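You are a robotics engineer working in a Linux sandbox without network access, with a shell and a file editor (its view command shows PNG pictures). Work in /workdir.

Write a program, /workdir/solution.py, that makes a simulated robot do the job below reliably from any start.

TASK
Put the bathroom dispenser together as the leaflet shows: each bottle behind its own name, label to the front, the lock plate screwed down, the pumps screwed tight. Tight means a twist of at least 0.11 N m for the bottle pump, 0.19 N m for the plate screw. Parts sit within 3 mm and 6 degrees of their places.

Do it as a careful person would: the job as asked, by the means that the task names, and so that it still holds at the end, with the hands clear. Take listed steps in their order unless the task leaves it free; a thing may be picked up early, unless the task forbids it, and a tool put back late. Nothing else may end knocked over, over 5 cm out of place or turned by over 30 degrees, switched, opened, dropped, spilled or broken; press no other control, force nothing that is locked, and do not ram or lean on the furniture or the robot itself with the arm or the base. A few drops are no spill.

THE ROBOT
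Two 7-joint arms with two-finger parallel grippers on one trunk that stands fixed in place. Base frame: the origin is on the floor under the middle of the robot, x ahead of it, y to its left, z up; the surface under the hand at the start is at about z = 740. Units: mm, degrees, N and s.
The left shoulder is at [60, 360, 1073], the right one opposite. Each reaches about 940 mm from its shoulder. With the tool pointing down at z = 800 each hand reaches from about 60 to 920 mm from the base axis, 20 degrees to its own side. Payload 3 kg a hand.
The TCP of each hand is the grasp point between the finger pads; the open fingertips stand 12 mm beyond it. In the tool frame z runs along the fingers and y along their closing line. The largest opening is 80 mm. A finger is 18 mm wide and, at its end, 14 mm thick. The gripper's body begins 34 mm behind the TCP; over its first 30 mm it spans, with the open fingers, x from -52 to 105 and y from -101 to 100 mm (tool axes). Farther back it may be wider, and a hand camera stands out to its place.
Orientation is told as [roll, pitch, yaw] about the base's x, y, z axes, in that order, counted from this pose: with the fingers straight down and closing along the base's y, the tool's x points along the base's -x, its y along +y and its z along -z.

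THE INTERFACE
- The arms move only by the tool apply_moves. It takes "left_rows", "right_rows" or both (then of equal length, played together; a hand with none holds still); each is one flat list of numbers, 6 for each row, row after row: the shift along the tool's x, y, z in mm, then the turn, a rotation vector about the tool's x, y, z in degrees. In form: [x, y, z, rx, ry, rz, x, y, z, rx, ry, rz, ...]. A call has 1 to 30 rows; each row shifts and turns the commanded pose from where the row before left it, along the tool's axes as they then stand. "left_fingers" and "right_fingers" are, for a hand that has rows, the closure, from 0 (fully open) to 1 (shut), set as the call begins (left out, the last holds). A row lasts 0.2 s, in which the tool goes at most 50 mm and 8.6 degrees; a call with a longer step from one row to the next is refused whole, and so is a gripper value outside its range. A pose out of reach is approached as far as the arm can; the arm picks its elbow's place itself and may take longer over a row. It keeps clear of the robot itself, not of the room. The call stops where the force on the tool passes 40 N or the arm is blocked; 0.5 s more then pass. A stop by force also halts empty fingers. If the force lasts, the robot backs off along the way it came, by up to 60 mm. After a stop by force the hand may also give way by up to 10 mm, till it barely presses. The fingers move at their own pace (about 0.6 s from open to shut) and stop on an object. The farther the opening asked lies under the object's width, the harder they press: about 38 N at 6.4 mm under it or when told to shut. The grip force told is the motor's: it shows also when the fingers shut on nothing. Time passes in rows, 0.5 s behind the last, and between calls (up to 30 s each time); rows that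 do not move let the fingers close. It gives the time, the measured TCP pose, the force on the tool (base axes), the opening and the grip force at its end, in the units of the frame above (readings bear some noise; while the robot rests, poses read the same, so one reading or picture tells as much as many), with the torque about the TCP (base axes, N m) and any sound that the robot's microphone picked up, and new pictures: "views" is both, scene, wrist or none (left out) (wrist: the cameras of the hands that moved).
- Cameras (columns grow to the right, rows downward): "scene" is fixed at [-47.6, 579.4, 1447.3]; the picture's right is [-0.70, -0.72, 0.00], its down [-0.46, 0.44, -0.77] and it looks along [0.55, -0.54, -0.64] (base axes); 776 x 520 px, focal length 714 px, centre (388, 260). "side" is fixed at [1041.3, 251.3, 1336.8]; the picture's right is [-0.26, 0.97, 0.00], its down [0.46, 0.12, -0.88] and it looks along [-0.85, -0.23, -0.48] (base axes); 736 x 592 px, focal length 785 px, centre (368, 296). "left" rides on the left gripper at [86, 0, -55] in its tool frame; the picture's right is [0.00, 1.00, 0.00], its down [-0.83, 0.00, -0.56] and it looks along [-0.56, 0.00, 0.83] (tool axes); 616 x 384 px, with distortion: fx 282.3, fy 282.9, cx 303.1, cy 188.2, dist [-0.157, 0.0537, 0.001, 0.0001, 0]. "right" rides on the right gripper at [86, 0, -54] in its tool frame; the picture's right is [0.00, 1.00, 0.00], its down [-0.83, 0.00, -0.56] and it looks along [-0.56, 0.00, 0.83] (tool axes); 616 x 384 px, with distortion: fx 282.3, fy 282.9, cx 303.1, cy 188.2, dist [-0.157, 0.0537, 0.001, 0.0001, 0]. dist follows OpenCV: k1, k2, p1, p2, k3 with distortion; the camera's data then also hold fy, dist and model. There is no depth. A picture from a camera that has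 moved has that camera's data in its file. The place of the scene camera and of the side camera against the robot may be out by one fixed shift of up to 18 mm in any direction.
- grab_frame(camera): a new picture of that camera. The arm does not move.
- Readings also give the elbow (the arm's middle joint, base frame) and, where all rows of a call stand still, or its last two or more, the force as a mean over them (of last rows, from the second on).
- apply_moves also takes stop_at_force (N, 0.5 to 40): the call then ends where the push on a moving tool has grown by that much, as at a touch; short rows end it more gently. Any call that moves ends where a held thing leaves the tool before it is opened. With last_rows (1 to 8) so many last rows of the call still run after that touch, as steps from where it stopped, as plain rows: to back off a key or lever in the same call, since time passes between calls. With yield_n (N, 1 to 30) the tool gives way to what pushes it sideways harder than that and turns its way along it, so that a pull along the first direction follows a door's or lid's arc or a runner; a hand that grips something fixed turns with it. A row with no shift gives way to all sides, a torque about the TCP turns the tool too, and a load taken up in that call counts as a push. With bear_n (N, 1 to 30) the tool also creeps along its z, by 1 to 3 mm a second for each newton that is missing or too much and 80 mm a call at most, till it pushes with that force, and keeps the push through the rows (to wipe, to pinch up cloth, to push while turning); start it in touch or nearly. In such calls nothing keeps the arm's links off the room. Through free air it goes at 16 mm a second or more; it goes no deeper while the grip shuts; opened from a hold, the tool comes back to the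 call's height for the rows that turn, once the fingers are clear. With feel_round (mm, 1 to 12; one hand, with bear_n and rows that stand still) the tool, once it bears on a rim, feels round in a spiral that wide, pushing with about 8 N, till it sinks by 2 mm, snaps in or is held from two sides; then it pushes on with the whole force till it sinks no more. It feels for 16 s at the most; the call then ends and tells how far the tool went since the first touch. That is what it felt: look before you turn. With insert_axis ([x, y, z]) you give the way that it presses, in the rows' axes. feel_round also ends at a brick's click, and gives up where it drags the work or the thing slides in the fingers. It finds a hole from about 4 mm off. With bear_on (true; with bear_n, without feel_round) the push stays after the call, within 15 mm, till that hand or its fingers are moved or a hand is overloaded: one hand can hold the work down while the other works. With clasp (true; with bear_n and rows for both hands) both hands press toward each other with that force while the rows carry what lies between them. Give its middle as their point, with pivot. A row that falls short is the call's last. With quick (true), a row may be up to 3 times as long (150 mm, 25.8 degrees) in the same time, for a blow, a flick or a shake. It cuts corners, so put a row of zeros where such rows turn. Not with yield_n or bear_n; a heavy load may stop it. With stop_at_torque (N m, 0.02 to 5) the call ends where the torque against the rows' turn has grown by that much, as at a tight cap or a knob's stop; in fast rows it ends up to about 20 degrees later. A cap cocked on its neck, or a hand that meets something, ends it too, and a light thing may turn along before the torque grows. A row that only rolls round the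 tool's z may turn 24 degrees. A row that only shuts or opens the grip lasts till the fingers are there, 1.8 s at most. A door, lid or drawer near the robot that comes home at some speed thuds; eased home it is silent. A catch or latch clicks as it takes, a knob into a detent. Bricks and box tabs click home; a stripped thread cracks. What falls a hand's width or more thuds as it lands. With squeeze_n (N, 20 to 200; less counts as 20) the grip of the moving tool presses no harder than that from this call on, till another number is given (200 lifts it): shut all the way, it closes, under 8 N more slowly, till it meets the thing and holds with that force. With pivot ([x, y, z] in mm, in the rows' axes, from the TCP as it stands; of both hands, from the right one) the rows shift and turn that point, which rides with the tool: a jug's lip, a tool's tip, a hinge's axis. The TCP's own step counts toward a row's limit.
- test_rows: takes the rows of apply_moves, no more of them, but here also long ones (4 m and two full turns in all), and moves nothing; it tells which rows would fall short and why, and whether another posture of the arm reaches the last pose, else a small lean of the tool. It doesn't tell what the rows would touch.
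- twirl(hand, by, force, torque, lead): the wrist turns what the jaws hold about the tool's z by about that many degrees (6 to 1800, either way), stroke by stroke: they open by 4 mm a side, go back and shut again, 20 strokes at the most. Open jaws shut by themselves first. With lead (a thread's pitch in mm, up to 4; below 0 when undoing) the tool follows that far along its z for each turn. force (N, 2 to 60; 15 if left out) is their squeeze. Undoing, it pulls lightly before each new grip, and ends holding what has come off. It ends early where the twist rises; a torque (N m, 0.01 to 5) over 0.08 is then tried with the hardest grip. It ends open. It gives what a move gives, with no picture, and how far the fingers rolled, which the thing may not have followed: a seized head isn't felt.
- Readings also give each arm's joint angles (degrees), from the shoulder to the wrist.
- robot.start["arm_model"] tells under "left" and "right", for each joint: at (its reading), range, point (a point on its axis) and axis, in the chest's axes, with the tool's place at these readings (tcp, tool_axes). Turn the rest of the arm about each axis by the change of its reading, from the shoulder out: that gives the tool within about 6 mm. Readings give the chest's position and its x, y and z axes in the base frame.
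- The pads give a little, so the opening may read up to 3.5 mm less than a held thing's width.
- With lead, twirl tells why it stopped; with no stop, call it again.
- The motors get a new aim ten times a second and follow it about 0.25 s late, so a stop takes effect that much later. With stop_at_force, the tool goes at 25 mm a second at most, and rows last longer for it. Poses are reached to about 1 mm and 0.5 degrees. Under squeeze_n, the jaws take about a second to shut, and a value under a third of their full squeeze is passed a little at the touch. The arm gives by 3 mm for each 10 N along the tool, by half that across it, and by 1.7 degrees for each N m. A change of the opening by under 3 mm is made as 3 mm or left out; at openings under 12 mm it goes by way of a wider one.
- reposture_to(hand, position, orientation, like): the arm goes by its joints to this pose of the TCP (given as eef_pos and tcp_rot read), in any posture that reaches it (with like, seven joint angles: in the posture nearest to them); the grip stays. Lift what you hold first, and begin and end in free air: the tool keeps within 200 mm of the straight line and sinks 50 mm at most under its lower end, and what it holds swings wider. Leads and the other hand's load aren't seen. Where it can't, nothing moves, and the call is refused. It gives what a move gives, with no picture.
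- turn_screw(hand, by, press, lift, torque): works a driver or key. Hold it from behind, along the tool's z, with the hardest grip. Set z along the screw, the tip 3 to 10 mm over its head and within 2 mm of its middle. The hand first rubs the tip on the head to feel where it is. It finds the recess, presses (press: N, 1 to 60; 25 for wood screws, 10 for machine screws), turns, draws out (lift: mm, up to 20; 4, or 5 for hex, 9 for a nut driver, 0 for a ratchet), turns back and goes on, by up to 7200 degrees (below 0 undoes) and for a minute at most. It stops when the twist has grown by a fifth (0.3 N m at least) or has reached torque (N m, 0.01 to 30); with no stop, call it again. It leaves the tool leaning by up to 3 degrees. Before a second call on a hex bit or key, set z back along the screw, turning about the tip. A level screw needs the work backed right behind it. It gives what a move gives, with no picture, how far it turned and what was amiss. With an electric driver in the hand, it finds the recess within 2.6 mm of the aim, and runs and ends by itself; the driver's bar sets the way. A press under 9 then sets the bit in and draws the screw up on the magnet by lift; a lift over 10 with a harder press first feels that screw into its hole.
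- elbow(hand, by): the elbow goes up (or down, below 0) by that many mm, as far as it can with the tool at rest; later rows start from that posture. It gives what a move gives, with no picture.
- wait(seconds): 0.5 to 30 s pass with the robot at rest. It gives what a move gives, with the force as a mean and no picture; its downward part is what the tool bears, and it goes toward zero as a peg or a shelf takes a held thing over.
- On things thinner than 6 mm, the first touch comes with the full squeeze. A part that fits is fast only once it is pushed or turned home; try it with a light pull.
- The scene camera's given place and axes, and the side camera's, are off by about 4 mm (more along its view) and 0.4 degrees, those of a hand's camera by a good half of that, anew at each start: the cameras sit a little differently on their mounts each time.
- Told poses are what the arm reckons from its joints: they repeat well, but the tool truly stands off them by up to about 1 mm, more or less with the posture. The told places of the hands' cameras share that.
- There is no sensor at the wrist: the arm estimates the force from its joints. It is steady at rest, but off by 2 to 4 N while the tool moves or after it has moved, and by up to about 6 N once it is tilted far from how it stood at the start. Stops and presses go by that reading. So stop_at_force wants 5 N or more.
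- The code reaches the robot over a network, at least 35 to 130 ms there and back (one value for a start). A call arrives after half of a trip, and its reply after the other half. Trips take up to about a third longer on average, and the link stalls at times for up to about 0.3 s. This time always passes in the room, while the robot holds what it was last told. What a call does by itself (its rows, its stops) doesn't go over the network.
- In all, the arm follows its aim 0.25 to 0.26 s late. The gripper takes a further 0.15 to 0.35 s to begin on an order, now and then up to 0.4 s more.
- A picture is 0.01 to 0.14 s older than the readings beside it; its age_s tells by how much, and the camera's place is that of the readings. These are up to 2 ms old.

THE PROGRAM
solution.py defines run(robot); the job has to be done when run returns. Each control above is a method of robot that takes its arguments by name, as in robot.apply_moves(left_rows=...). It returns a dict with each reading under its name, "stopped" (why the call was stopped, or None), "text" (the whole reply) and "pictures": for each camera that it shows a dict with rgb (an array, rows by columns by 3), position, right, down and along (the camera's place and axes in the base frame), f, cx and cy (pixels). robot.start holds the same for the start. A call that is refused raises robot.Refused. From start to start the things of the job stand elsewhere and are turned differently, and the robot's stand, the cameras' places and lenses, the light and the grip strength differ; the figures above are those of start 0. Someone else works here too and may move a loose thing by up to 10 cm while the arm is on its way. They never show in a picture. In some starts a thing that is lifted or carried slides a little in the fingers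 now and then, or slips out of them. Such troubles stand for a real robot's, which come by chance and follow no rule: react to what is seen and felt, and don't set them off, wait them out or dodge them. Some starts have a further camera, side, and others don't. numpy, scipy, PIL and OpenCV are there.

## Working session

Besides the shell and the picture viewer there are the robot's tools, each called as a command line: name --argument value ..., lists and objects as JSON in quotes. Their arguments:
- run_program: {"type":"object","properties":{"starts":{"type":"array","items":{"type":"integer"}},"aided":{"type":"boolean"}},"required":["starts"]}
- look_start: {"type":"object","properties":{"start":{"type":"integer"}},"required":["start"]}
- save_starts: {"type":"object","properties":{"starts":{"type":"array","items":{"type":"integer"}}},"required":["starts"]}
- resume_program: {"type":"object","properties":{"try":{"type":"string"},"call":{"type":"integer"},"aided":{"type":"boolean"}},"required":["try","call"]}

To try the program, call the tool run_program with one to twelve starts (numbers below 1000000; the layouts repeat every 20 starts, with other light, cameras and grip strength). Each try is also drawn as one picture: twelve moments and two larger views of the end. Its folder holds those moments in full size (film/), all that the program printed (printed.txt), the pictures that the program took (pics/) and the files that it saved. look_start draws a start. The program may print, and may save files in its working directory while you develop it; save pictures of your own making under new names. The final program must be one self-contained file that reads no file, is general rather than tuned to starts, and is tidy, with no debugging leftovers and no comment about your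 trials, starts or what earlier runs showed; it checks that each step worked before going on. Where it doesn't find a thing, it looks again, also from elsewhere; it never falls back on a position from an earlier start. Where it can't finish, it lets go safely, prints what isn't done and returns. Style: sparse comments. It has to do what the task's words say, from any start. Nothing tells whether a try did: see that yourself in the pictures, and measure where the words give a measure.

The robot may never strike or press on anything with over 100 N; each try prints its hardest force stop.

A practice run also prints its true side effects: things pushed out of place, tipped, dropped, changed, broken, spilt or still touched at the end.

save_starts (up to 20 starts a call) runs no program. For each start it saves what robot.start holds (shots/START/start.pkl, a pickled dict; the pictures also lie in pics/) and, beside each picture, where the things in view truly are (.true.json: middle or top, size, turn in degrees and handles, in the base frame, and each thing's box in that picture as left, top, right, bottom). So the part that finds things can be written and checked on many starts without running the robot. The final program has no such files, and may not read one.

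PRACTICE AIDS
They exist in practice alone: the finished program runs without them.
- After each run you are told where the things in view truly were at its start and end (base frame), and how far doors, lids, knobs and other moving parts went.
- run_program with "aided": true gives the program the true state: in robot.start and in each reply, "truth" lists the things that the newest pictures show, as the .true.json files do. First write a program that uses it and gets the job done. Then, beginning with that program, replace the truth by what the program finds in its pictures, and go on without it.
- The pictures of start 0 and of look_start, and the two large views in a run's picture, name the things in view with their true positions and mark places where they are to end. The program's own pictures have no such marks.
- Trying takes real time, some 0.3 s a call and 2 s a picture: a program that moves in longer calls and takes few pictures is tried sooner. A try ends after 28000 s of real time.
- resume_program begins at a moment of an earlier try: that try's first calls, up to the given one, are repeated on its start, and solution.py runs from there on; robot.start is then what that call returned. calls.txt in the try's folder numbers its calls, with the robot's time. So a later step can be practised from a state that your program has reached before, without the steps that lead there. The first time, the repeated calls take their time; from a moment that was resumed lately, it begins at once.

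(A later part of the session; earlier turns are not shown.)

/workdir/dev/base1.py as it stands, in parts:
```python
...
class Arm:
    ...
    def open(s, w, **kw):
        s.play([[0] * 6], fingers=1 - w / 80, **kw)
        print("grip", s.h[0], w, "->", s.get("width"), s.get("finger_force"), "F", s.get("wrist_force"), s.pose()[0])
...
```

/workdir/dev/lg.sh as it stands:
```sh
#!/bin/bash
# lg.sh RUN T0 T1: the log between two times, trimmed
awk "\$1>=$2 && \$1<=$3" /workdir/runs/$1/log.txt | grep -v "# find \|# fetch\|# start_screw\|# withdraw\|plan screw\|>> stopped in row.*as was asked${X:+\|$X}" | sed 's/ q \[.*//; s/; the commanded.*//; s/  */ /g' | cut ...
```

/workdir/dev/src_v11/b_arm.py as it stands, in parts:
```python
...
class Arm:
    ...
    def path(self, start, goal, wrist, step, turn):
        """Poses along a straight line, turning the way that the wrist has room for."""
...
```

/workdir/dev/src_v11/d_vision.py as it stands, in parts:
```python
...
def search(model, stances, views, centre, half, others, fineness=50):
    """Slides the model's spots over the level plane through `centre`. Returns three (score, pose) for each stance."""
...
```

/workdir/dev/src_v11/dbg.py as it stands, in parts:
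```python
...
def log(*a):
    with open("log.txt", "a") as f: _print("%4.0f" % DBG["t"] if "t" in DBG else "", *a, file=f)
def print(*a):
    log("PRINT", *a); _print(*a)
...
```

```bash
cd /workdir; X="settle\| view " W=150 dev/lg.sh 050_start72 406 1080 | grep -v "sink -> False\| shut \| rolled " | head -90; sed -n 215,311p dev/src/c_shapes.py
```

```text
 407 fit holder m0.76 v62 [ 513.2 -100. 750. ] yaw 0.0 tilt 0.0 d [ 0.1 -0.1 0. ] 0.0 | err 0.2 -0.0 2.0 tyaw 0 tilt 0
 411 fit holder m1.00 v63 [513.1 -99.9 750. ] yaw -0.1 tilt 0.0 d [-0.1 0.1 0. ] 0.1 | err 0.1 0.1 2.0 tyaw 0 tilt 0
 411 fit post m1.00 v63 [513.2 22.6 872. ] yaw 0.0 tilt 0.0 d [-0.1 0.6 0. ] 0.0 
 411 necks [ -0.3 69.3 146. ] [ 0.1 0. 146. ] [ -0.1 -69.9 146. ]
 411 # hover call 223
 418 fit lock plate m0.98 v64 [ 512. -101. 912.3] yaw 0.4 tilt 0.2 d [ 0.1 -0.8 0.4] 0.3 HELD | err 0.0 -0.0 0.8 tyaw 0 tilt 0
 418 fit holder m0.00 v64 [513.1 -99.7 750. ] yaw -0.0 tilt 0.0 d [0. 0. 0.] 0.0 | err 0.1 0.3 2.0 tyaw 0 tilt 0
 420 fit lock plate m0.96 v65 [ 512.9 -100.4 902.1] yaw -0.0 tilt 0.3 d [ 0. -0.2 -0.1] 0.3 HELD | err -0.1 -0.5 0.6 tyaw 0 tilt 0
 420 fit holder m0.00 v65 [513.1 -99.7 750. ] yaw -0.0 tilt 0.0 d [0. 0. 0.] 0.0 | err 0.1 0.3 2.0 tyaw 0 tilt 0
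 424 fit lock plate m0.97 v66 [512.7 -99.7 902.1] yaw -0.1 tilt 0.2 d [ 0. 0.1 -0. ] 0.0 HELD | err -0.3 -0.7 1.6 tyaw 0 tilt 0
 424 fit neck m1.00 v66 [ 513.1 -169.9 896. ] yaw 0.0 tilt 0.0 d [ 0.1 -0.2 0. ] 0.0 
 431 lower -> -8.8 r [513. -97.7 885.5] [-0.2, 6.6, 90.2] F [0.4, 0.4, -1.9] Tz 0.11 w 43.6
 434 sink -> True r [513. -97.4 885.4] [-0.2, 6.6, 90.2] F [0.4, 0.0, -0.7] Tz 0.06 w 43.6
 434 lower -> 6.1 r [513. -97.4 885.4] [-0.2, 6.6, 90.2] F [0.4, 0.0, -0.7] Tz 0.06 w 43.6
 440 fit lock plate m1.00 v67 [513.2 -98.8 872. ] yaw 0.3 tilt 0.0 d [0. 1.2 0. ] 0.4 | err 0.2 0.2 -0.5 tyaw 0 tilt 0
 440 ===== put in the right screw call 245
 444 fit screw m1.00 v68 [327.8 -14.9 770. ] yaw -0.1 tilt 0.0 d [-0. 0.3 0. ] 0.0 | err -0.2 0.1 0.0 tyaw 0 tilt 0
 444 # pick screw call 247
 448 fit screw m0.99 v69 [327.4 -14.6 770. ] yaw -0.1 tilt 0.0 d [-0.3 0.3 0. ] 0.0 | err -0.6 0.4 0.0 tyaw 0 tilt 0
 450 fit screw m0.87 v70 [328.8 -14.8 770. ] yaw -0.1 tilt 0.0 d [ 1.4 -0.3 0. ] 0.0 | err 0.8 0.2 0.0 tyaw 0 tilt 0
 456 close_on -> None r [328.3 -14.3 778.6] [0.1, 0.0, -0.3] F [0.3, 1.2, -0.4] Tz -0.03 w 7.9
 456 is_caught -> False r [328.3 -14.3 778.6] [0.1, 0.0, -0.3] F [0.3, 1.2, -0.4] Tz -0.03 w 7.9
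 457 # hover call 259
 457 low way [328.9 -14.8 822.5] [ 409.7 -160.8 822.5] [ 409.7 -160.8 942.5] [ 513.6 -220.8 942.5] 58
 465 fit lock plate m0.96 v71 [514. -99. 872.] yaw 0.2 tilt 0.0 d [ 0.8 -0.3 0. ] 0.1 | err 1.0 -0.0 -0.5 tyaw 0 tilt 0
 466 fit lock plate m0.98 v72 [513.9 -99.3 872. ] yaw 0.3 tilt 0.0 d [-0.1 -0.2 0. ] 0.1 | err 0.9 -0.3 -0.5 tyaw 0 tilt 0
 470 sink -> True r [ 514.8 -212.8 903.4] [0.1, -0.2, 0.2] F [0.8, 1.2, -0.7] Tz 0.01 w 7.6
 470 lower -> 1.9 r [ 514.8 -212.8 903.4] [0.1, -0.2, 0.2] F [0.8, 1.2, -0.7] Tz 0.01 w 7.6
 474 fit screw hole m1.00 v73 [ 514.5 -221.2 877. ] yaw 0.0 tilt 0.0 d [-0.1 0.1 0. ] 0.0 | err 0.5 -0.2 -14.5 tyaw 14 tilt 6
 474 fit screw's he m1.00 v73 [ 516.7 -221.5 897.7] yaw 0.0 tilt 0.0 d [ 2. -0.1 0. ] 0.0 
 478 fit screw hole m1.00 v74 [ 515. -221. 877.] yaw 0.0 tilt 0.0 d [0.5 0.2 0. ] 0.0 | err 3.0 -0.0 -14.5 tyaw 14 tilt 6
 478 fit screw's he m0.62 v74 [ 515.3 -220.9 898.5] yaw 0.0 tilt 0.0 d [ 0.9 -0. 0. ] 0.0 
 481 sink -> True r [ 513. -220.5 902.9] [-0.2, 0.2, 0.2] F [1.0, 1.9, -0.1] Tz -0.04 w 7.6
 481 lower -> 6.8 r [ 513. -220.5 902.9] [-0.2, 0.2, 0.2] F [1.0, 1.9, -0.1] Tz -0.04 w 7.6
 487 >> the right tool went since the first touch: [0.2, -0.5, -7.1]
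 487 >> stopped in row 2 (right hand): it sank and bears again, or is held from two sides
 488 sink -> True r [ 513.4 -221.5 895.7] [0.1, 0.4, 0.2] F [-1.1, 0.8, -0.6] Tz 0.21 w 7.6
 488 lower -> -0.4 r [ 513.4 -221.5 895.7] [0.1, 0.4, 0.2] F [-1.1, 0.8, -0.6] Tz 0.21 w 7.6
 491 ===== turn in the right screw call 282
 491 # run_down call 282
 497 fit lock plate m0.99 v75 [515.5 -99.3 872. ] yaw 0.3 tilt 0.0 d [ 1.2 -0.3 0. ] 0.0 | err -0.5 0.7 -0.5 tyaw 0 tilt 0
 501 sink -> True r [ 517.1 -221.7 899. ] [-0.1, 0.0, 155.1] F [0.0, 1.0, -0.3] Tz -0.01 w 0.0
 501 proud 5.1910072314937 | err 1.7 -0.8 -0.7 tyaw -22 tilt 0
 504 fit lock plate m0.98 v76 [515.4 -99.3 872. ] yaw 0.3 tilt 0.0 d [-0.1 0. 0. ] 0.0 | err -0.6 0.7 -0.5 tyaw 0 tilt 0
 504 fit screw m0.79 v76 [ 514.9 -220.9 886.2] yaw 0.3 tilt 0.0 d [-1.2 0.4 -0. ] 0.0 | err -1.1 0.1 0.2 tyaw -22 tilt 0
 590 fit lock plate m0.96 v77 [515.1 -99.3 872. ] yaw 0.3 tilt 0.0 d [-0.3 -0.1 0. ] 0.0 | err -0.9 0.7 -0.5 tyaw 0 tilt 0
 595 sink -> True r [ 515.6 -221.1 895.6] [-0.4, 0.2, 155.1] F [0.2, 1.1, 0.5] Tz -0.1 w 0.0
 595 proud 1.7910072314937224 | err -0.5 0.1 3.2 tyaw -69 tilt 0
 598 ===== put in the left screw call 354
 608 fit screw m0.94 v78 [328.2 45.8 770. ] yaw -0.1 tilt 0.0 d [0.4 0.8 0. ] 0.0 | err 0.2 0.8 0.0 tyaw 0 tilt 0
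 608 # pick screw call 358
 614 fit screw m1.00 v79 [327.8 45. 770. ] yaw -0.1 tilt 0.0 d [-0.4 -0.8 0. ] 0.0 | err -0.2 0.0 0.0 tyaw 0 tilt 0
 616 fit screw m0.90 v80 [328.6 45. 770. ] yaw -0.1 tilt 0.0 d [ 0.8 -0. 0. ] 0.0 | err 0.6 -0.0 0.0 tyaw 0 tilt 0
 620 close_on -> None l [328.7 44.8 778.8] [0.0, 0.1, 0.1] F [0.3, 0.0, 1.1] Tz 0.18 w 7.9
 620 is_caught -> False l [328.7 44.8 778.8] [0.0, 0.1, 0.1] F [0.3, 0.0, 1.1] Tz 0.18 w 7.9
 621 # hover call 367
 621 low way [328.6 45. 804.8] [394.5 22.7 804.8] [394.5 22.7 942.8] [514.5 22.7 942.8] 46
 627 fit lock plate m0.94 v81 [ 515.6 -100.1 872. ] yaw 0.2 tilt 0.0 d [ 0.4 -0.8 0. ] 0.1 | err -0.4 -0.1 -0.5 tyaw 0 tilt 0
 629 fit lock plate m0.98 v82 [ 515.5 -100.1 872. ] yaw 0.1 tilt 0.0 d [-0.1 -0. 0. ] 0.0 | err -0.5 -0.1 -0.5 tyaw 0 tilt 0
 633 sink -> True l [516.1 13.4 904.1] [0.0, 0.1, 0.1] F [1.0, -0.7, 1.2] Tz 0.01 w 7.9
 633 lower -> 2.3 l [516.1 13.4 904.1] [0.0, 0.1, 0.1] F [1.0, -0.7, 1.2] Tz 0.01 w 7.9
 637 fit screw hole m1.00 v83 [515.5 22. 877. ] yaw 0.0 tilt 0.0 d [0.3 0.2 0. ] 0.0 | err 1.5 0.0 -13.5 tyaw 0 tilt 2
 637 fit screw's he m0.81 v83 [515.9 22.2 897.7] yaw 0.0 tilt 0.0 d [ 0.9 -0.1 0. ] 0.0 
 640 sink -> True l [515.4 22.7 903.8] [0.0, 0.1, 0.1] F [-1.1, -0.5, -1.1] Tz -0.14 w 7.9
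 640 lower -> 7.0 l [515.4 22.7 903.8] [0.0, 0.1, 0.1] F [-1.1, -0.5, -1.1] Tz -0.14 w 7.9
 645 >> the left tool went since the first touch: [0.2, -2.2, -6.3]
 645 >> stopped in row 2 (left hand): it sank and bears again, or is held from two sides
 646 sink -> True l [515.9 20.1 897.4] [-0.1, 0.0, 0.1] F [-0.4, -0.2, -1.7] Tz 0.08 w 7.9
 646 lower -> 0.6 l [515.9 20.1 897.4] [-0.1, 0.0, 0.1] F [-0.4, -0.2, -1.7] Tz 0.08 w 7.9
 649 ===== turn in the left screw call 386
 649 # run_down call 386
 652 fit lock plate m0.93 v84 [ 512.8 -100.9 872. ] yaw 1.5 tilt 0.0 d [-3. -0.9 0. ] 1.3 | err -0.2 0.1 -0.5 tyaw 2 tilt 0
 655 sink -> True l [509.9 21.1 901.7] [0.0, 0.0, 11.7] F [1.0, 0.3, 2.4] Tz 0.14 w 0.0
 655 proud 7.891007231493859 | err -1.0 -1.0 -1.7 tyaw 1 tilt 30
 658 fit screw m0.47 v85 [512.3 20.1 888.9] yaw 1.5 tilt 0.0 d [ 2.6 -1. -0. ] 0.0 | err -0.7 -0.9 0.9 tyaw 0 tilt 30
 672 >> stopped in row 1 (left hand): the held thing left the tool
 680 sink -> True l [509.8 21.2 899.4] [0.0, -0.1, 11.8] F [-0.3, -0.3, 1.8] Tz 0.05 w 0.0
 680 proud 5.591007231493791 | err 0.3 0.1 2.9 tyaw -92 tilt 27
 682 fit screw m0.60 v87 [509.5 19.1 886.6] yaw 1.5 tilt 0.0 d [-0.2 -2. -0. ] 0.0 | err -2.5 -0.9 0.6 tyaw -92 tilt 27
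 827 sink -> True l [510.3 21.2 899.7] [0.0, 0.0, 12.0] F [1.0, -1.0, 0.7] Tz -0.07 w 0.0
 827 proud 5.891007231493859 | err -2.5 -2.9 0.6 tyaw 148 tilt 21
 830 fit screw m0.51 v89 [508.9 21. 886.9] yaw 1.5 tilt 0.0 d [-0.7 -0.1 -0. ] 0.0 | err -3.1 -1.0 0.9 tyaw 148 tilt 21
 982 sink -> True l [510.3 21.3 898.1] [0.0, -0.1, 12.1] F [-1.0, 0.4, 1.1] Tz -0.17 w 0.0
 982 proud 4.291007231493836 | err 0.9 -1.0 0.9 tyaw -36 tilt 0
 984 PRINT Could not turn in the left screw: the screw does not go down its thread.
1007 fit holder m0.99 v91 [ 510.8 -100. 750. ] yaw 1.3 tilt 0.0 d [-2.4 -0. 0. ] 1.4 | err -0.2 -0.0 2.0 tyaw 1 tilt 0
1007 ===== put in the left screw call 631
1019 # spot screw call 637
1019 fit screw m0.00 v92,93,94 [331.9 -16.1 770. ] yaw -0.1 tilt 0.0 d [ 3.8 -1.9 0. ] 0.0 | err -176.1 -38.1 -116.0 tyaw -36 tilt 0
1019 fit screw m0.65 v92,93,94 [507.2 21.9 885.7] yaw 2.8 tilt 0.0 d [ 2.8 0.9 -0. ] 0.0 | err -0.8 -0.1 -0.3 tyaw -36 tilt 0

@lru_cache(None)
def gripper(opening, whole=True):
    solids, inner = [], opening / 2
    for side in (1, -1):
        solids.append(block((-9.5, 9.5), (side * inner, side * (inner + 14.5)), (-8, FINGERTIP)))
        solids.append(Solid(np.vstack([lattice((-10, 10), (side * inner, side * (inner + 15)), -4),
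                                       lattice((-11, 11), (side * (inner + 6), side * (inner + 29)), -34)])))
    return Model(solids + [PALM] + HAND_BODY * whole, spacing=10.0)


STEEL, SHINY = 2, 3
LEVEL = np.eye(3)
TABLE_HEIGHT, BOARD_THICKNESS = 740.0, 10.0
BOARD_HALF = vec(140, 340)
STANDS = ((-70, -205), (-30, -295), (60, -225))
STAND_HEIGHT = 110.0
SCREW_HOLES = ((-100, 85), (-100, 145))
BLOCK_HEIGHT = 16.0
REST_HEIGHT = 12.0
POCKETS = (70.0, 0.0, -70.0)
POCKET_FLOOR, POCKET_RIM = 12.0, 38.0
POSTS = (122.0, -122.0)
POST_HEIGHT = 122.0
PLATE_THICKNESS = 5.0
BOTTLE_HEIGHT = 134.0
LENGTHWISE = [upright((0, y, 0)) for y in range(-98, 99, 14) if y]

FIXTURES = Model(
    [rod([(0, 12), (STAND_HEIGHT, 12)], "grey", at=at) for at in STANDS]
    + [block((-112, -88), (73, 157), (0, BLOCK_HEIGHT), "wood")]
    + [block((-45, 5), (y - 5, y + 5), (0, REST_HEIGHT), "wood", outlined=False) for y in (-90, 90)], spacing=4.0)

BOARD = Model(
    FIXTURES.solids + [block((-140, 140), (-340, 340), (-BOARD_THICKNESS, 0), "board")],
    spots=[("wood", 1.0, border(132, 332, 0)), ("wood", -1.0, border(152, 352, 0))],
    stances=[Stance(LEVEL, 0, range(-32, 33, 4))])

LEAFLET = Model(
    [Solid(np.vstack([lattice((152, 360), (-222, 222), -10), lattice((280, 290), (-222, 222), 260)]))],
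    spots=[("plain", weight, vec(*[(161 + 0.47 * z, side * y, z) for side in (1, -1) for y in ys for z in (0, 15, 30)]))
           for weight, ys in ((1.0, range(165, 210, 10)), (-1.0, range(215, 260, 10)))], spacing=14.0)

HOLDER = Model(
    [block((-42, 42), (-136.3, 136.3), (4, 10.5), "dark", -1)]
    + [block((-30, 30), (y - 30, y + 30), (10.5, POCKET_RIM), "dark", -1, outlined=False) for y in POCKETS]
    + [rod([(10.5, 8), (POST_HEIGHT, 8)], "grey", at=(0, y), outlined=False) for y in POSTS],
    rims=[(ring((0, y, POST_HEIGHT), 8.2), 1) for y in POSTS],
    spots=[("dark", 1.0, border(36, 130, 11)), ("dark", -1.0, border(50, 144, 4))],
    stances=[Stance(LEVEL, 0, range(-90, 90, 3))], doubles=LENGTHWISE)
POST_TOP = Model([rod([(-2, 8), (0, 8)], outlined=False)], rims=[(ring((0, 0, 0), 8.2), 1), (ring((0, 0, 0), 2.7, 12), -1)])
NAME_TAG = lattice(-30, np.arange(-22, 23, 2), (16, 19, 22, 25))

PLATE = Model(
    [block((-22, 22), (-134, 134), (0, PLATE_THICKNESS), "light", outlined=False)],
    rims=[(rectangle(22, 134, PLATE_THICKNESS), SHINY)]
    + [(ring((0, y, PLATE_THICKNESS), 13), -1) for y in POCKETS]
    + [(ring((0, y, PLATE_THICKNESS), 2.75, 12), -1) for y in POSTS],
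    spots=[("light", 0.9, border(18, 130, 6)), ("grey", 0.1, border(18, 130, 6)), ("light", -0.6, border(28, 140, 6)),
           ("light", -0.4, np.vstack([ring((0, y, 6), 7, 4) for y in POCKETS]))],
    stances=[Stance(LEVEL, height, range(-90, 90, 3)) for height in (REST_HEIGHT, 0)],
    grasps=from_above([(0, 0, 10), (0, 0, 12.7)], (90, -90), 60, 44)
    + [Grasp((vec(0, y, z), spin(X * lean) @ pointing(yaw)), 60, 44, abs(y) / 50 + abs(lean) / 20, True)
       for y in (0, 35, -35, 70, -70, 105, -105) for z, lean in ((8, 0), (12.7, 0), (8, 35), (8, -35)) for yaw in (90, -90)]
    + [Grasp((vec(-19 * np.sin(np.radians(roll)), y, 2.5), spin(Y * -roll) @ pointing(yaw)), 24, 5, 2 + abs(y) / 50, True)
       for y in (35, -35, 105, -105) for roll in (90, -90) for yaw in (90, -90)],
    in_hand=(FIRM, SLID), rolls=(0, 25, -25, 55, -55, 90), doubles=LENGTHWISE)
HOLE = Model([rod([(-1, 5), (0, 5)], outlined=False)], rims=[(ring((0, 0, 0), 2.9, 16), -1)])


SIDES = (0, 90, 180, 270)


def bottle_model(colour):
    walls = [lattice((-a, a), (-b, b), (2.5, 107)) for a, b in ((24.8, 23), (23, 24.8))]
    body = np.vstack(walls + [rectangle(23, 23, z) for z in (0, 109)])
    return Model(
        [Solid(body, colour), rod([(109, 12.3), (BOTTLE_HEIGHT, 12.3)], colour)],
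        rims=[(ring((0, 0, BOTTLE_HEIGHT), 8.9), -1)],
        spots=[(colour, 0.6, border(20, 20, 102, (3, 3))), (colour, 0.4, border(20, 20, 24, (3, 3))),
               (colour, -0.4, border(32, 32, 102, (4, 4))), (colour, -0.4, border(32, 32, 24, (4, 4)))],
        stances=[Stance(LEVEL, 0, range(0, 90, 6)), Stance(spin(Y * 90), 25, range(0, 360, 6))],
        grasps=from_above([(0, 0, 104)], (90, -90, 0, 180), 66, 50)
        + [Grasp((Z * z, pointing(yaw, lean)), 66, 50, 1 + abs(lean) / 15)
           for yaw in SIDES for z, lean in ((104, 15), (104, -15), (101, 30), (101, -30))]
        + [Grasp((Z * 124, pointing(yaw, lean)), 44, 24.6, 1 + abs(lean) / 15, True)
           for yaw in range(0, 360, 45) for lean in (0, 20, -20)],
        rolls=(0, 30, -30), doubles=[(Z * 109, spin(X * 180))],
        sides=[Side(95, 66, 50, (45, 35, 55), 10), Side(60, 66, 50, (0, 25, -25), 14), Side(25, 66, 50, (0, -25), 14)])


BOTTLES = {name: bottle_model(colour)
           for name, colour in (("shampoo", "orange"), ("shower gel", "green"), ("lotion", "light"))}
MOUTH = Model([rod([(-2, 12.3), (0, 12.3)], outlined=False)], rims=[(ring((0, 0, 0), 8.9), -1)])
LABEL = lattice(-25, np.arange(-17, 18), np.arange(43, 86)).reshape(35, 43, 3)

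# A pump's origin is where its collar is gripped, and its nozzle points along -x.
```

```bash
cd /workdir; python3 - <<'E'
import re,glob,os
for d in sorted(glob.glob('runs/04[4-9]*')+glob.glob('runs/050*')):
    f=d+'/log.txt'
    if not os.path.exists(f): continue
    cur=None; out=[]
    for l in open(f):
        if '=====' in l:
            if re.search(r'put in the \w+ screw',l): cur=[]; out.append(cur)
            elif 'turn in' not in l: cur=None
        if cur is None: continue
        if m:=re.search(r'close_on -> None (\w) \[.*?\] \[(\S+), (\S+),',l): cur.append(m.group(1)+('*' if abs(float(m.group(2)))+abs(float(m.group(3)))>5 else ''))
        if m:=re.search(r'lower -> (\S+)',l): cur.append('L'+m.group(1))
        if m:=re.search(r'fit screw hole.*tilt (\d+)$',l): cur.append('t'+m.group(1))
        if m:=re.search(r'first touch: (\[.*\])',l): cur.append(m.group(1).replace(' ',''))
        if m:=re.search(r'proud (\S+).*tilt (\d+)',l): cur.append('P%.1f/%s'%(float(m.group(1)),m.group(2)))
    o=[' '.join(c) for c in out if any(x[0]=='L' for x in c)]
    if o: print(d[5:].replace('_start',':'),' || '.join(o))
E
```

```text
044:35 r t0 L7.0 [-1.9,0.5,-7.1] L-0.2 || l* L-1.1 t2 || L-0.0 t1 || L0.1 t0 L-0.0 || l* L-0.2 t1 L-0.1 || l t6 t7 L-0.4
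044:37 r t0 L7.1 [-3.1,-0.4,-8.5] L-1.3 || l* L-4.2 t3 t3 L0.3 || t78 t78 L-0.9
044:44 r t1 L7.6 [-2.4,0.0,-6.9] L0.7 || l* L-1.9 t4 L7.2 [-1.2,1.6,-7.2] L0.1 || l t3 t3 L0.3
044:58 r t1 L-1.2 || r t1 L0.5
044:60 r t1 L7.0 [-2.1,0.1,-7.6] L-0.3 || l t0 L8.1 [-2.9,0.7,-6.6] L1.5
046:37 r L0.1 t1 L0.4 || l* L0.5 t1 t1 L2.5 [8.4,0.7,-2.7] L-2.3 l
046:44 r* L-0.2
046:60 r L0.4 t1 t1 t1 L0.4 || l L0.6 t0 t1 t1 L0.4
046:70 l* L-1.0 t1 t1 t1 L-0.2 || r L-0.6 t1 L2.1 [-1.9,0.8,-2.7] L-0.7 || l* L0.0 t2 L-0.1 l
047:37 r L0.3 t1 t1 L0.1 P5.5/0 P0.4/0 || l* L0.7 t2 t2 L2.3 [3.4,0.5,-3.7] L-3.5 L-2.5
047:44 r L0.6 t0 t0 t0 L1.3 [-0.1,-0.3,-0.1] L1.2 || L1.7 t2 t2 || r* L0.6 t4 L2.0 [-2.4,0.8,-2.7] L-0.7 || r L-0.3 t1 t1 L7.2 [3.4,-3.3,-5.2] L2.0 [1.6,-0.4,-2.4] L-0.4 P5.1/0 P-0.0/0
047:60 r L0.0 t1 L0.4 P5.0/0 P-0.2/0 || l L0.6 t0 t1 L2.3 [6.1,-1.3,0.3] L2.6 || L1.6 t4 t4 L7.2 [0.6,-1.0,-7.3] L-0.4 P5.1/0 P0.0/0
047:70 l* L0.1 t3 t3 L0.3 || r L-0.1 t0 t0 L7.3 [-1.0,-1.0,-0.1] L7.2 || L-0.2 t2 t2 t2 L2.2 [0.6,0.6,-2.4] L-0.3 P4.9/0 P-0.3/0 || l* L0.1 t1 t1 L2.1 [3.1,1.4,-2.4] L-0.3 P4.9/0 P0.2/0
049:37 r L0.2 t2 L0.5 P5.5/0 P1.8/0 || l* L0.2 t1 L2.0 [8.3,0.7,-2.1] L-2.0 P5.5/0 P0.4/0 P1.7/0 P0.4/0
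049:44 r L0.4 t1 t1 L0.4 P5.1/0 P1.9/0 || r* L0.4 t0 L-0.1 P5.3/0 P0.4/0 P1.9/0 P0.2/0
049:60 r L0.5 t1 t1 L0.1 P4.9/0 P2.0/0 || l L0.7 t0 t0 t1 L1.1 P5.1/0 P-0.2/0 P2.1/0 P-0.0/0
049:70 l* L-2.8 t17 t17 L7.2 [0.9,4.4,-5.4] L1.5 || l* L0.1 t78 t78 L6.3 [-1.2,0.5,-0.1] L6.5 || L-1.1 t78 t78 L7.2 [-0.5,-0.3,-0.3] L6.8 L-0.6
049:71 r L0.1 t2 t1 t2 L0.3 P5.4/0 P1.7/0 || l L0.4 t2 t2 t1 L2.2 [2.0,1.2,-2.1] L-0.2 P4.9/0 P-0.2/0 P1.6/0 P0.2/0
050:37 r L0.0 t2 t2 L0.1 P5.4/0 P2.0/0
050:60 r L0.7 t0 t0 t0 L0.6 P4.8/0 P2.2/0 || l L0.8 t1 L0.1 P4.9/0 P-0.2/0 P1.9/0 P-0.1/0
050:70 l* L-1.3 t1 t1 L-0.1 || r L-0.4 t1 t1 L0.3 P4.8/0 P1.8/0 || l* L-0.9 t2 t2 L0.3 P4.6/0 P-0.5/0 P1.8/0 P-0.3/0
050:72 r L1.9 t6 t6 L6.8 [0.2,-0.5,-7.1] L-0.4 P5.2/0 P1.8/0 || l L2.3 t2 L7.0 [0.2,-2.2,-6.3] L0.6 P7.9/30 P5.6/27 P5.9/21 P4.3/0
050:73 r L0.7 t0 t0 L0.3 P5.3/0 P1.8/0 || l L0.6 t0 t0 L0.7 P5.6/0 P0.5/0 P1.8/0 P-0.0/0
050:74 r L0.5 t1 t1 t1 L0.1 P5.1/0 P2.1/0 || r L0.4 t1 t1 L7.0 [0.0,1.2,-5.4] L0.5 P5.5/0 P0.4/0 P2.1/0 P0.3/0
050:75 r L0.2 t0 L0.5 P4.8/0 P2.0/0 || r* L-0.6 t2 t2 L0.3 P4.2/0 P-0.3/0 P2.1/0 P0.0/0
050:76 r L0.4 t1 t1 t1 L0.2 P5.5/0 P1.9/0 || l L1.1 t1 t1 L2.4 [1.7,0.3,-1.4] L0.8 P5.2/0 P-0.0/0 P2.0/0 P0.7/0
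```

```bash
cd /workdir; sed -n 329,357p dev/src/c_shapes.py; sed -n 188,214p dev/src/c_shapes.py; grep -n "def shank_offset" -A22 dev/src/d_vision.py; grep -n "def centre_of" -A14 dev/src/d_vision.py
```

```text
# A screw's origin is the top of its head.
SCREW_LENGTH, SCREW_HEAD, SCREW_LOOSE = 16.0, 4.0, 8.7
SCREW_PITCH = 0.8
SCREW = Model(
    [rod([(-SCREW_HEAD, 4.5), (-0.6, 4.5), (0, 4)], "steel"),
     rod([(-SCREW_LENGTH, 1.6), (1 - SCREW_LENGTH, 2.3), (-SCREW_HEAD, 2.3)], "steel", STEEL)],
    rims=[(ring((0, 0, 0), 4.3), STEEL)], details=HOLE.rims * 2,
    spots=[("steel", 0.5, lattice(0, (-3, 0, 3), -2)), ("steel", 0.5, lattice(0, 0, (-6, -10, -14))),
           ("wood", 1.0, lattice(0, (-7, 7), (-10, -14))),
           ("wood", 1.0, vec((0, 0, 6), (0, 9, -2), (0, -9, -2), (0, 0, -22)))],
    stances=[Stance(tilt, level + height, yaws) for level in (0, BLOCK_HEIGHT)
             for tilt, height, yaws in ((LEVEL, SCREW_LENGTH, (0, 90)), (spin(Y * 78), 5.2, range(0, 360, 12)))],
    grasps=from_above([(0, 0, 8.7)], [yaw + half for yaw in range(0, 180, 30) for half in (0, 180)], 20, 9),
    sides=[Side(3.5, 20, 9, back=7)], squeeze=30, spacing=2.0, standing=ROUND, in_hand=())

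# The driver's origin is the end of its handle, which is a little flatter along x.
DRIVER_TIP = vec(0, 0, 204)
DRIVER = Model(
    [Solid(rod(profile).corners * (0.94, 1, 1), *look) for profile, *look in (
        ([(0, 9), (4, 14.3), (11, 16.5), (17.5, 16.7)], "yellow"), ([(17.5, 16.7), (48, 16.5), (78, 13)], "dark", -1),
        ([(78, 13), (96, 13.5), (102, 10.5), (105.5, 7.5)], "yellow"))]
    + [rod([(105.5, 2.7), (197.5, 2.7), (DRIVER_TIP[2], 0.3)], "grey")],
    spots=[("yellow", 0.4, lattice(0, (-8, 0, 8), (6, 13))), ("yellow", 0.4, lattice(0, (-6, 0, 6), (86, 98))),
           ("dark", 0.4, lattice(0, (-8, 8), (32, 50, 68))), ("grey", 0.3, lattice(0, 0, np.arange(115, 200, 12))),
           ("dark", -0.3, lattice(0, (-24, 24), (32, 50, 68)))],
    stances=[Stance(spin(Y * 92.8), 16.8, range(0, 360, 3))],
    grasps=[Grasp((Z * 26, spin(Z * roll)), 56, 30) for roll in (90, 270)],
    sides=[Side(92, 50, 27, (0, 20, -20), 1)], squeeze=60, spacing=4.0)
BIT = Model([rod([(-40, 2.7), (-10.5, 2.7)], tone=-1), rod([(-10.5, 2.7), (-6.5, 2.7), (-0.5, 0.3)], tone=-1)])
        origin, points = carry(back, origin), carry(back, points)
        return np.any([solid.crossed(origin, points, grow=grow) for solid in self.model.solids], axis=0)


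def rectangle(half_x, half_y, z):
    return vec((1, 1, 0), (-1, 1, 0), (-1, -1, 0), (1, -1, 0)) * (half_x, half_y, 0) + Z * z


def border(half_x, half_y, z, n=(5, 12)):
    return np.vstack([lattice(np.linspace(-half_x, half_x, n[0]), (-half_y, half_y), z),
                      lattice((-half_x, half_x), np.linspace(-half_y, half_y, n[1]), z)])


def from_above(points, yaws, opening, width):
    """Grasps in the order of their points and yaws, the earlier ones preferred."""
    return [Grasp((vec(*p), pointing(yaw)), opening, width, i + 0.3 * (j // 2))
            for i, p in enumerate(points) for j, yaw in enumerate(yaws)]


FINGERTIP = 12.0
FINGER_ENDS = lattice((-9.5, 9.5), (-25, 25), FINGERTIP)
PALM = Solid(np.vstack([lattice((-19, 19), (-102, 102), (-110, -39)), lattice((-18, 18), (-97, 97), -34),
                        ring((0, 0, -97), 32, 8)]))
HAND_BODY = [block((-53, -19), (-16, 16), (-81, -45)), block((75, 108), (-13, 13), (-83, -47)),
             Solid(np.vstack([lattice(20, (-8, 8), (-102, -86)), lattice(80, (-8, 8), (-78, -62))])),
             rod([(-300, 62), (-150, 62), (-108, 46)]), block((-31, 31), (-95, 95), (-155, -104))]

339:def shank_offset(screw, view):
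340-    """How far to one side the shank of a screw in the fingers shows against the bright plate."""
341-    across = np.linspace(-3.4, 3.4, 18)
342-    points = carry(screw.pose, lattice(0, 0, range(-15, -10)))[:, None] + across[:, None] * view.hand.R[:, 1]
343-    shade = sample(view.shade, view.project(points)).mean(0)
344-    return np.average(across, weights=ramp(shade.max() - shade, 0.15, 0.6) + 1e-3)
345-
346-
347-def centre_of(model, guess, view, name, least=GOOD_MATCH):
348-    """Where a round top or hole is, whose height is known."""
349-    top = Thing(model, upright(guess), name)
350-    if fit(top, [view], (), vec(4, 4, 0, 0, 0, 0)) < least:
351-        raise Trouble(f"the {name} does not show where it should")
352-    return top.p
347:def centre_of(model, guess, view, name, least=GOOD_MATCH):
348-    """Where a round top or hole is, whose height is known."""
349-    top = Thing(model, upright(guess), name)
350-    if fit(top, [view], (), vec(4, 4, 0, 0, 0, 0)) < least:
351-        raise Trouble(f"the {name} does not show where it should")
352-    return top.p
```

```bash
cd /workdir; X="settle\| view " W=130 dev/lg.sh 050_start72 1020 1480 | grep -v "sink -> False\| shut \| rolled \|fit screw " | cut -c1-120 | head -70
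```

```text
1034 # pick screw call 640
1047 close_on -> None l [509.3 22.1 894.2] [0.2, 0.0, 3.1] F [1.1, -0.8, 1.1] Tz 0.24 w 7.9
1051 is_caught -> True l [509.3 22.2 894.4] [0.2, 0.1, 3.1] F [-2.3, 2.0, 1.8] Tz 0.12 w 7.9
1057 is_caught -> True l [509.5 23.2 894.6] [0.1, 0.1, 38.1] F [0.8, 1.6, -1.2] Tz -0.12 w 7.9
1062 is_caught -> True l [510.2 24.2 894.5] [0.1, 0.0, 73.1] F [0.2, 0.1, 2.0] Tz -0.12 w 7.9
1076 is_caught -> True l [509.8 24.1 894. ] [0.3, 0.1, 108.1] F [-3.9, 2.1, -0.7] Tz -0.1 w 7.9
1077 PRINT Could not put in the left screw: the screw hangs in its thread.
1092 is_caught -> True l [509.5 23.7 894.1] [0.2, 0.0, 143.1] F [0.9, 3.1, 0.7] Tz -0.16 w 7.9
1098 is_caught -> True l [509.5 23.7 894.2] [0.1, 0.1, 178.2] F [0.0, 3.0, 1.0] Tz -0.14 w 7.9
1103 is_caught -> True l [508.8 23.2 894.5] [0.3, 0.1, -146.7] F [-0.1, 0.2, 1.2] Tz -0.07 w 7.9
1109 is_caught -> True l [508.7 23.3 894.3] [0.4, -0.2, -111.4] F [-1.7, 3.1, -2.4] Tz 0.06 w 7.9
1124 fit holder m0.97 v98 [511.6 -98.6 750. ] yaw 1.1 tilt 0.0 d [0.7 1.4 0. ] 0.2 | err 0.6 -0.6 2.0 tyaw 1 tilt 0
1124 ===== put in the left screw call 697
1136 # spot screw call 703
1144 # pick screw call 706
1156 close_on -> None l [509.9 23.7 894.2] [-0.2, -0.2, 2.8] F [0.5, 0.9, 0.7] Tz -0.12 w 7.9
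1160 is_caught -> True l [509.1 24.3 894.3] [-0.2, -0.1, 2.8] F [-3.4, 2.5, -0.9] Tz -0.11 w 7.9
1165 is_caught -> True l [509.3 25. 894.3] [-0.2, -0.2, 37.8] F [0.4, 2.1, -1.4] Tz -0.09 w 7.9
1171 is_caught -> True l [509.3 25.5 894.5] [-0.2, -0.1, 73.1] F [-0.7, 1.5, -2.9] Tz 0.03 w 7.9
1184 is_caught -> True l [509.3 25.8 894. ] [-0.5, 0.0, 108.3] F [1.5, 1.8, -1.8] Tz -0.14 w 7.9
1185 PRINT Could not put in the left screw: the screw hangs in its thread.
1202 is_caught -> True l [509.2 25.6 894.9] [-0.7, 0.1, 143.3] F [-1.3, 1.9, 0.5] Tz -0.08 w 7.3
1207 is_caught -> True l [509.2 25.5 894.9] [-0.6, 0.5, 178.2] F [0.0, 1.1, -1.6] Tz 0.16 w 7.6
1213 is_caught -> True l [509.2 25.6 895.1] [-0.5, 0.6, -146.8] F [-0.2, 2.9, -1.7] Tz 0.11 w 7.6
1218 is_caught -> True l [509.6 25.6 895.1] [-0.3, 0.8, -111.6] F [-0.1, 2.8, -0.4] Tz 0.12 w 7.6
1233 fit holder m0.91 v105 [512. -95.6 750. ] yaw 0.9 tilt 0.0 d [0.4 3. 0. ] 0.2 | err -0.0 0.4 2.0 tyaw 1 tilt 0
1233 ===== put in the left screw call 762
1246 # spot screw call 768
1254 # pick screw call 771
1266 close_on -> None l [510.2 26.2 894.1] [0.1, 0.0, 2.3] F [-0.4, 1.2, 0.1] Tz 0.05 w 7.9
1270 is_caught -> True l [509.9 26.4 894.3] [0.0, 0.0, 2.3] F [0.8, 0.8, -1.9] Tz -0.08 w 7.9
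1276 is_caught -> True l [510.1 27.1 894.5] [0.1, 0.0, 37.6] F [0.3, 1.3, -1.0] Tz 0.13 w 7.9
1282 is_caught -> True l [510.3 27.3 895. ] [0.0, 0.1, 72.5] F [-1.4, 2.2, 1.3] Tz 0.2 w 7.6
1294 is_caught -> True l [510.5 27.5 894.9] [0.1, -0.3, 107.5] F [1.4, 2.2, -0.8] Tz -0.07 w 7.6
1296 PRINT Could not put in the left screw: the screw hangs in its thread.
1314 is_caught -> True l [510.1 27.9 894.8] [0.0, -0.7, 142.2] F [0.4, 2.9, 0.7] Tz -0.1 w 7.3
1320 is_caught -> True l [509.7 27.9 895. ] [-0.1, -0.9, 177.0] F [-0.8, 0.4, 1.8] Tz 0.0 w 7.6
1326 is_caught -> True l [509.7 28.2 895.1] [-0.3, -1.1, -148.0] F [1.5, 4.4, 3.1] Tz -0.04 w 7.6
1331 is_caught -> True l [509.6 28.1 895. ] [-0.5, -0.8, -113.0] F [0.3, 2.2, 2.0] Tz 0.02 w 7.6
1346 fit holder m0.92 v112 [512. -93.2 750. ] yaw 1.0 tilt 0.0 d [0. 2.4 0. ] 0.0 | err 0.0 -0.2 2.0 tyaw 1 tilt 0
1346 ===== put in the left screw call 827
1358 # spot screw call 833
1358 area screw m0.43 v113,114,115 [ 519.2 -109.7 882.2] yaw -20 tilt 78 | err -2.2 107.9 5.5 tyaw -71 tilt 0
1373 # pick screw call 836
1386 close_on -> None l [509.9 28.6 894.6] [0.0, 0.0, 2.7] F [1.5, 2.3, 1.7] Tz -0.03 w 7.6
1390 is_caught -> True l [510.1 28.8 894.8] [0.0, 0.0, 2.7] F [2.1, 1.2, 0.0] Tz -0.15 w 7.6
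1395 is_caught -> True l [510.5 29.1 894.9] [-0.2, 0.1, 37.9] F [1.6, 2.7, -2.7] Tz -0.04 w 7.6
1401 is_caught -> True l [510.3 29.4 895.1] [-0.2, 0.5, 72.9] F [-1.7, 1.5, -0.1] Tz -0.05 w 7.6
1410 >> left hand out of reach, approached as far as the arm can: row 8 (row 8: joint 3, 7 at its end (1 is at the shoul
1414 is_caught -> True l [509.8 29.2 894.5] [-0.5, 0.3, 120.0] F [-2.0, 3.6, -2.8] Tz -0.18 w 7.6
1416 PRINT Could not put in the left screw: the screw hangs in its thread.
1431 is_caught -> True l [510.1 29.2 894.9] [-0.6, 0.4, 155.0] F [-0.9, 3.3, -1.7] Tz -0.06 w 7.6
1437 is_caught -> True l [510.8 29.4 895.1] [-0.4, 0.4, -170.0] F [-0.2, 4.5, -4.7] Tz 0.03 w 7.6
1441 is_caught -> False l [510.2 27.2 899.6] [-0.2, 0.1, -134.8] F [0.7, -2.2, -7.1] Tz -0.17 w 7.6
1442 >> stopped in row 5 (left hand): the held thing left the tool
1447 # find_load call 881
1452 PRINT Could not take stock: the screw slipped in the fingers.
1471 fit holder m0.61 v120 [514.7 -93.4 750. ] yaw -0.4 tilt 0.0 d [ 2.7 -0.2 0. ] 1.4 | err -0.3 -26.4 2.0 tyaw -1 tilt
1471 fit holder m0.65 v120 [514.8 -79. 750. ] yaw -0.4 tilt 0.0 d [0. 0.4 0. ] 0.0 | err -0.2 -12.0 2.0 tyaw -1 tilt 0
1471 fit holder m0.92 v120 [514.8 -67.2 750. ] yaw -0.4 tilt 0.0 d [-0. -1.8 0. ] 0.0 | err -0.2 -0.2 2.0 tyaw -1 tilt 0
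1471 ===== put in the left screw call 897
```

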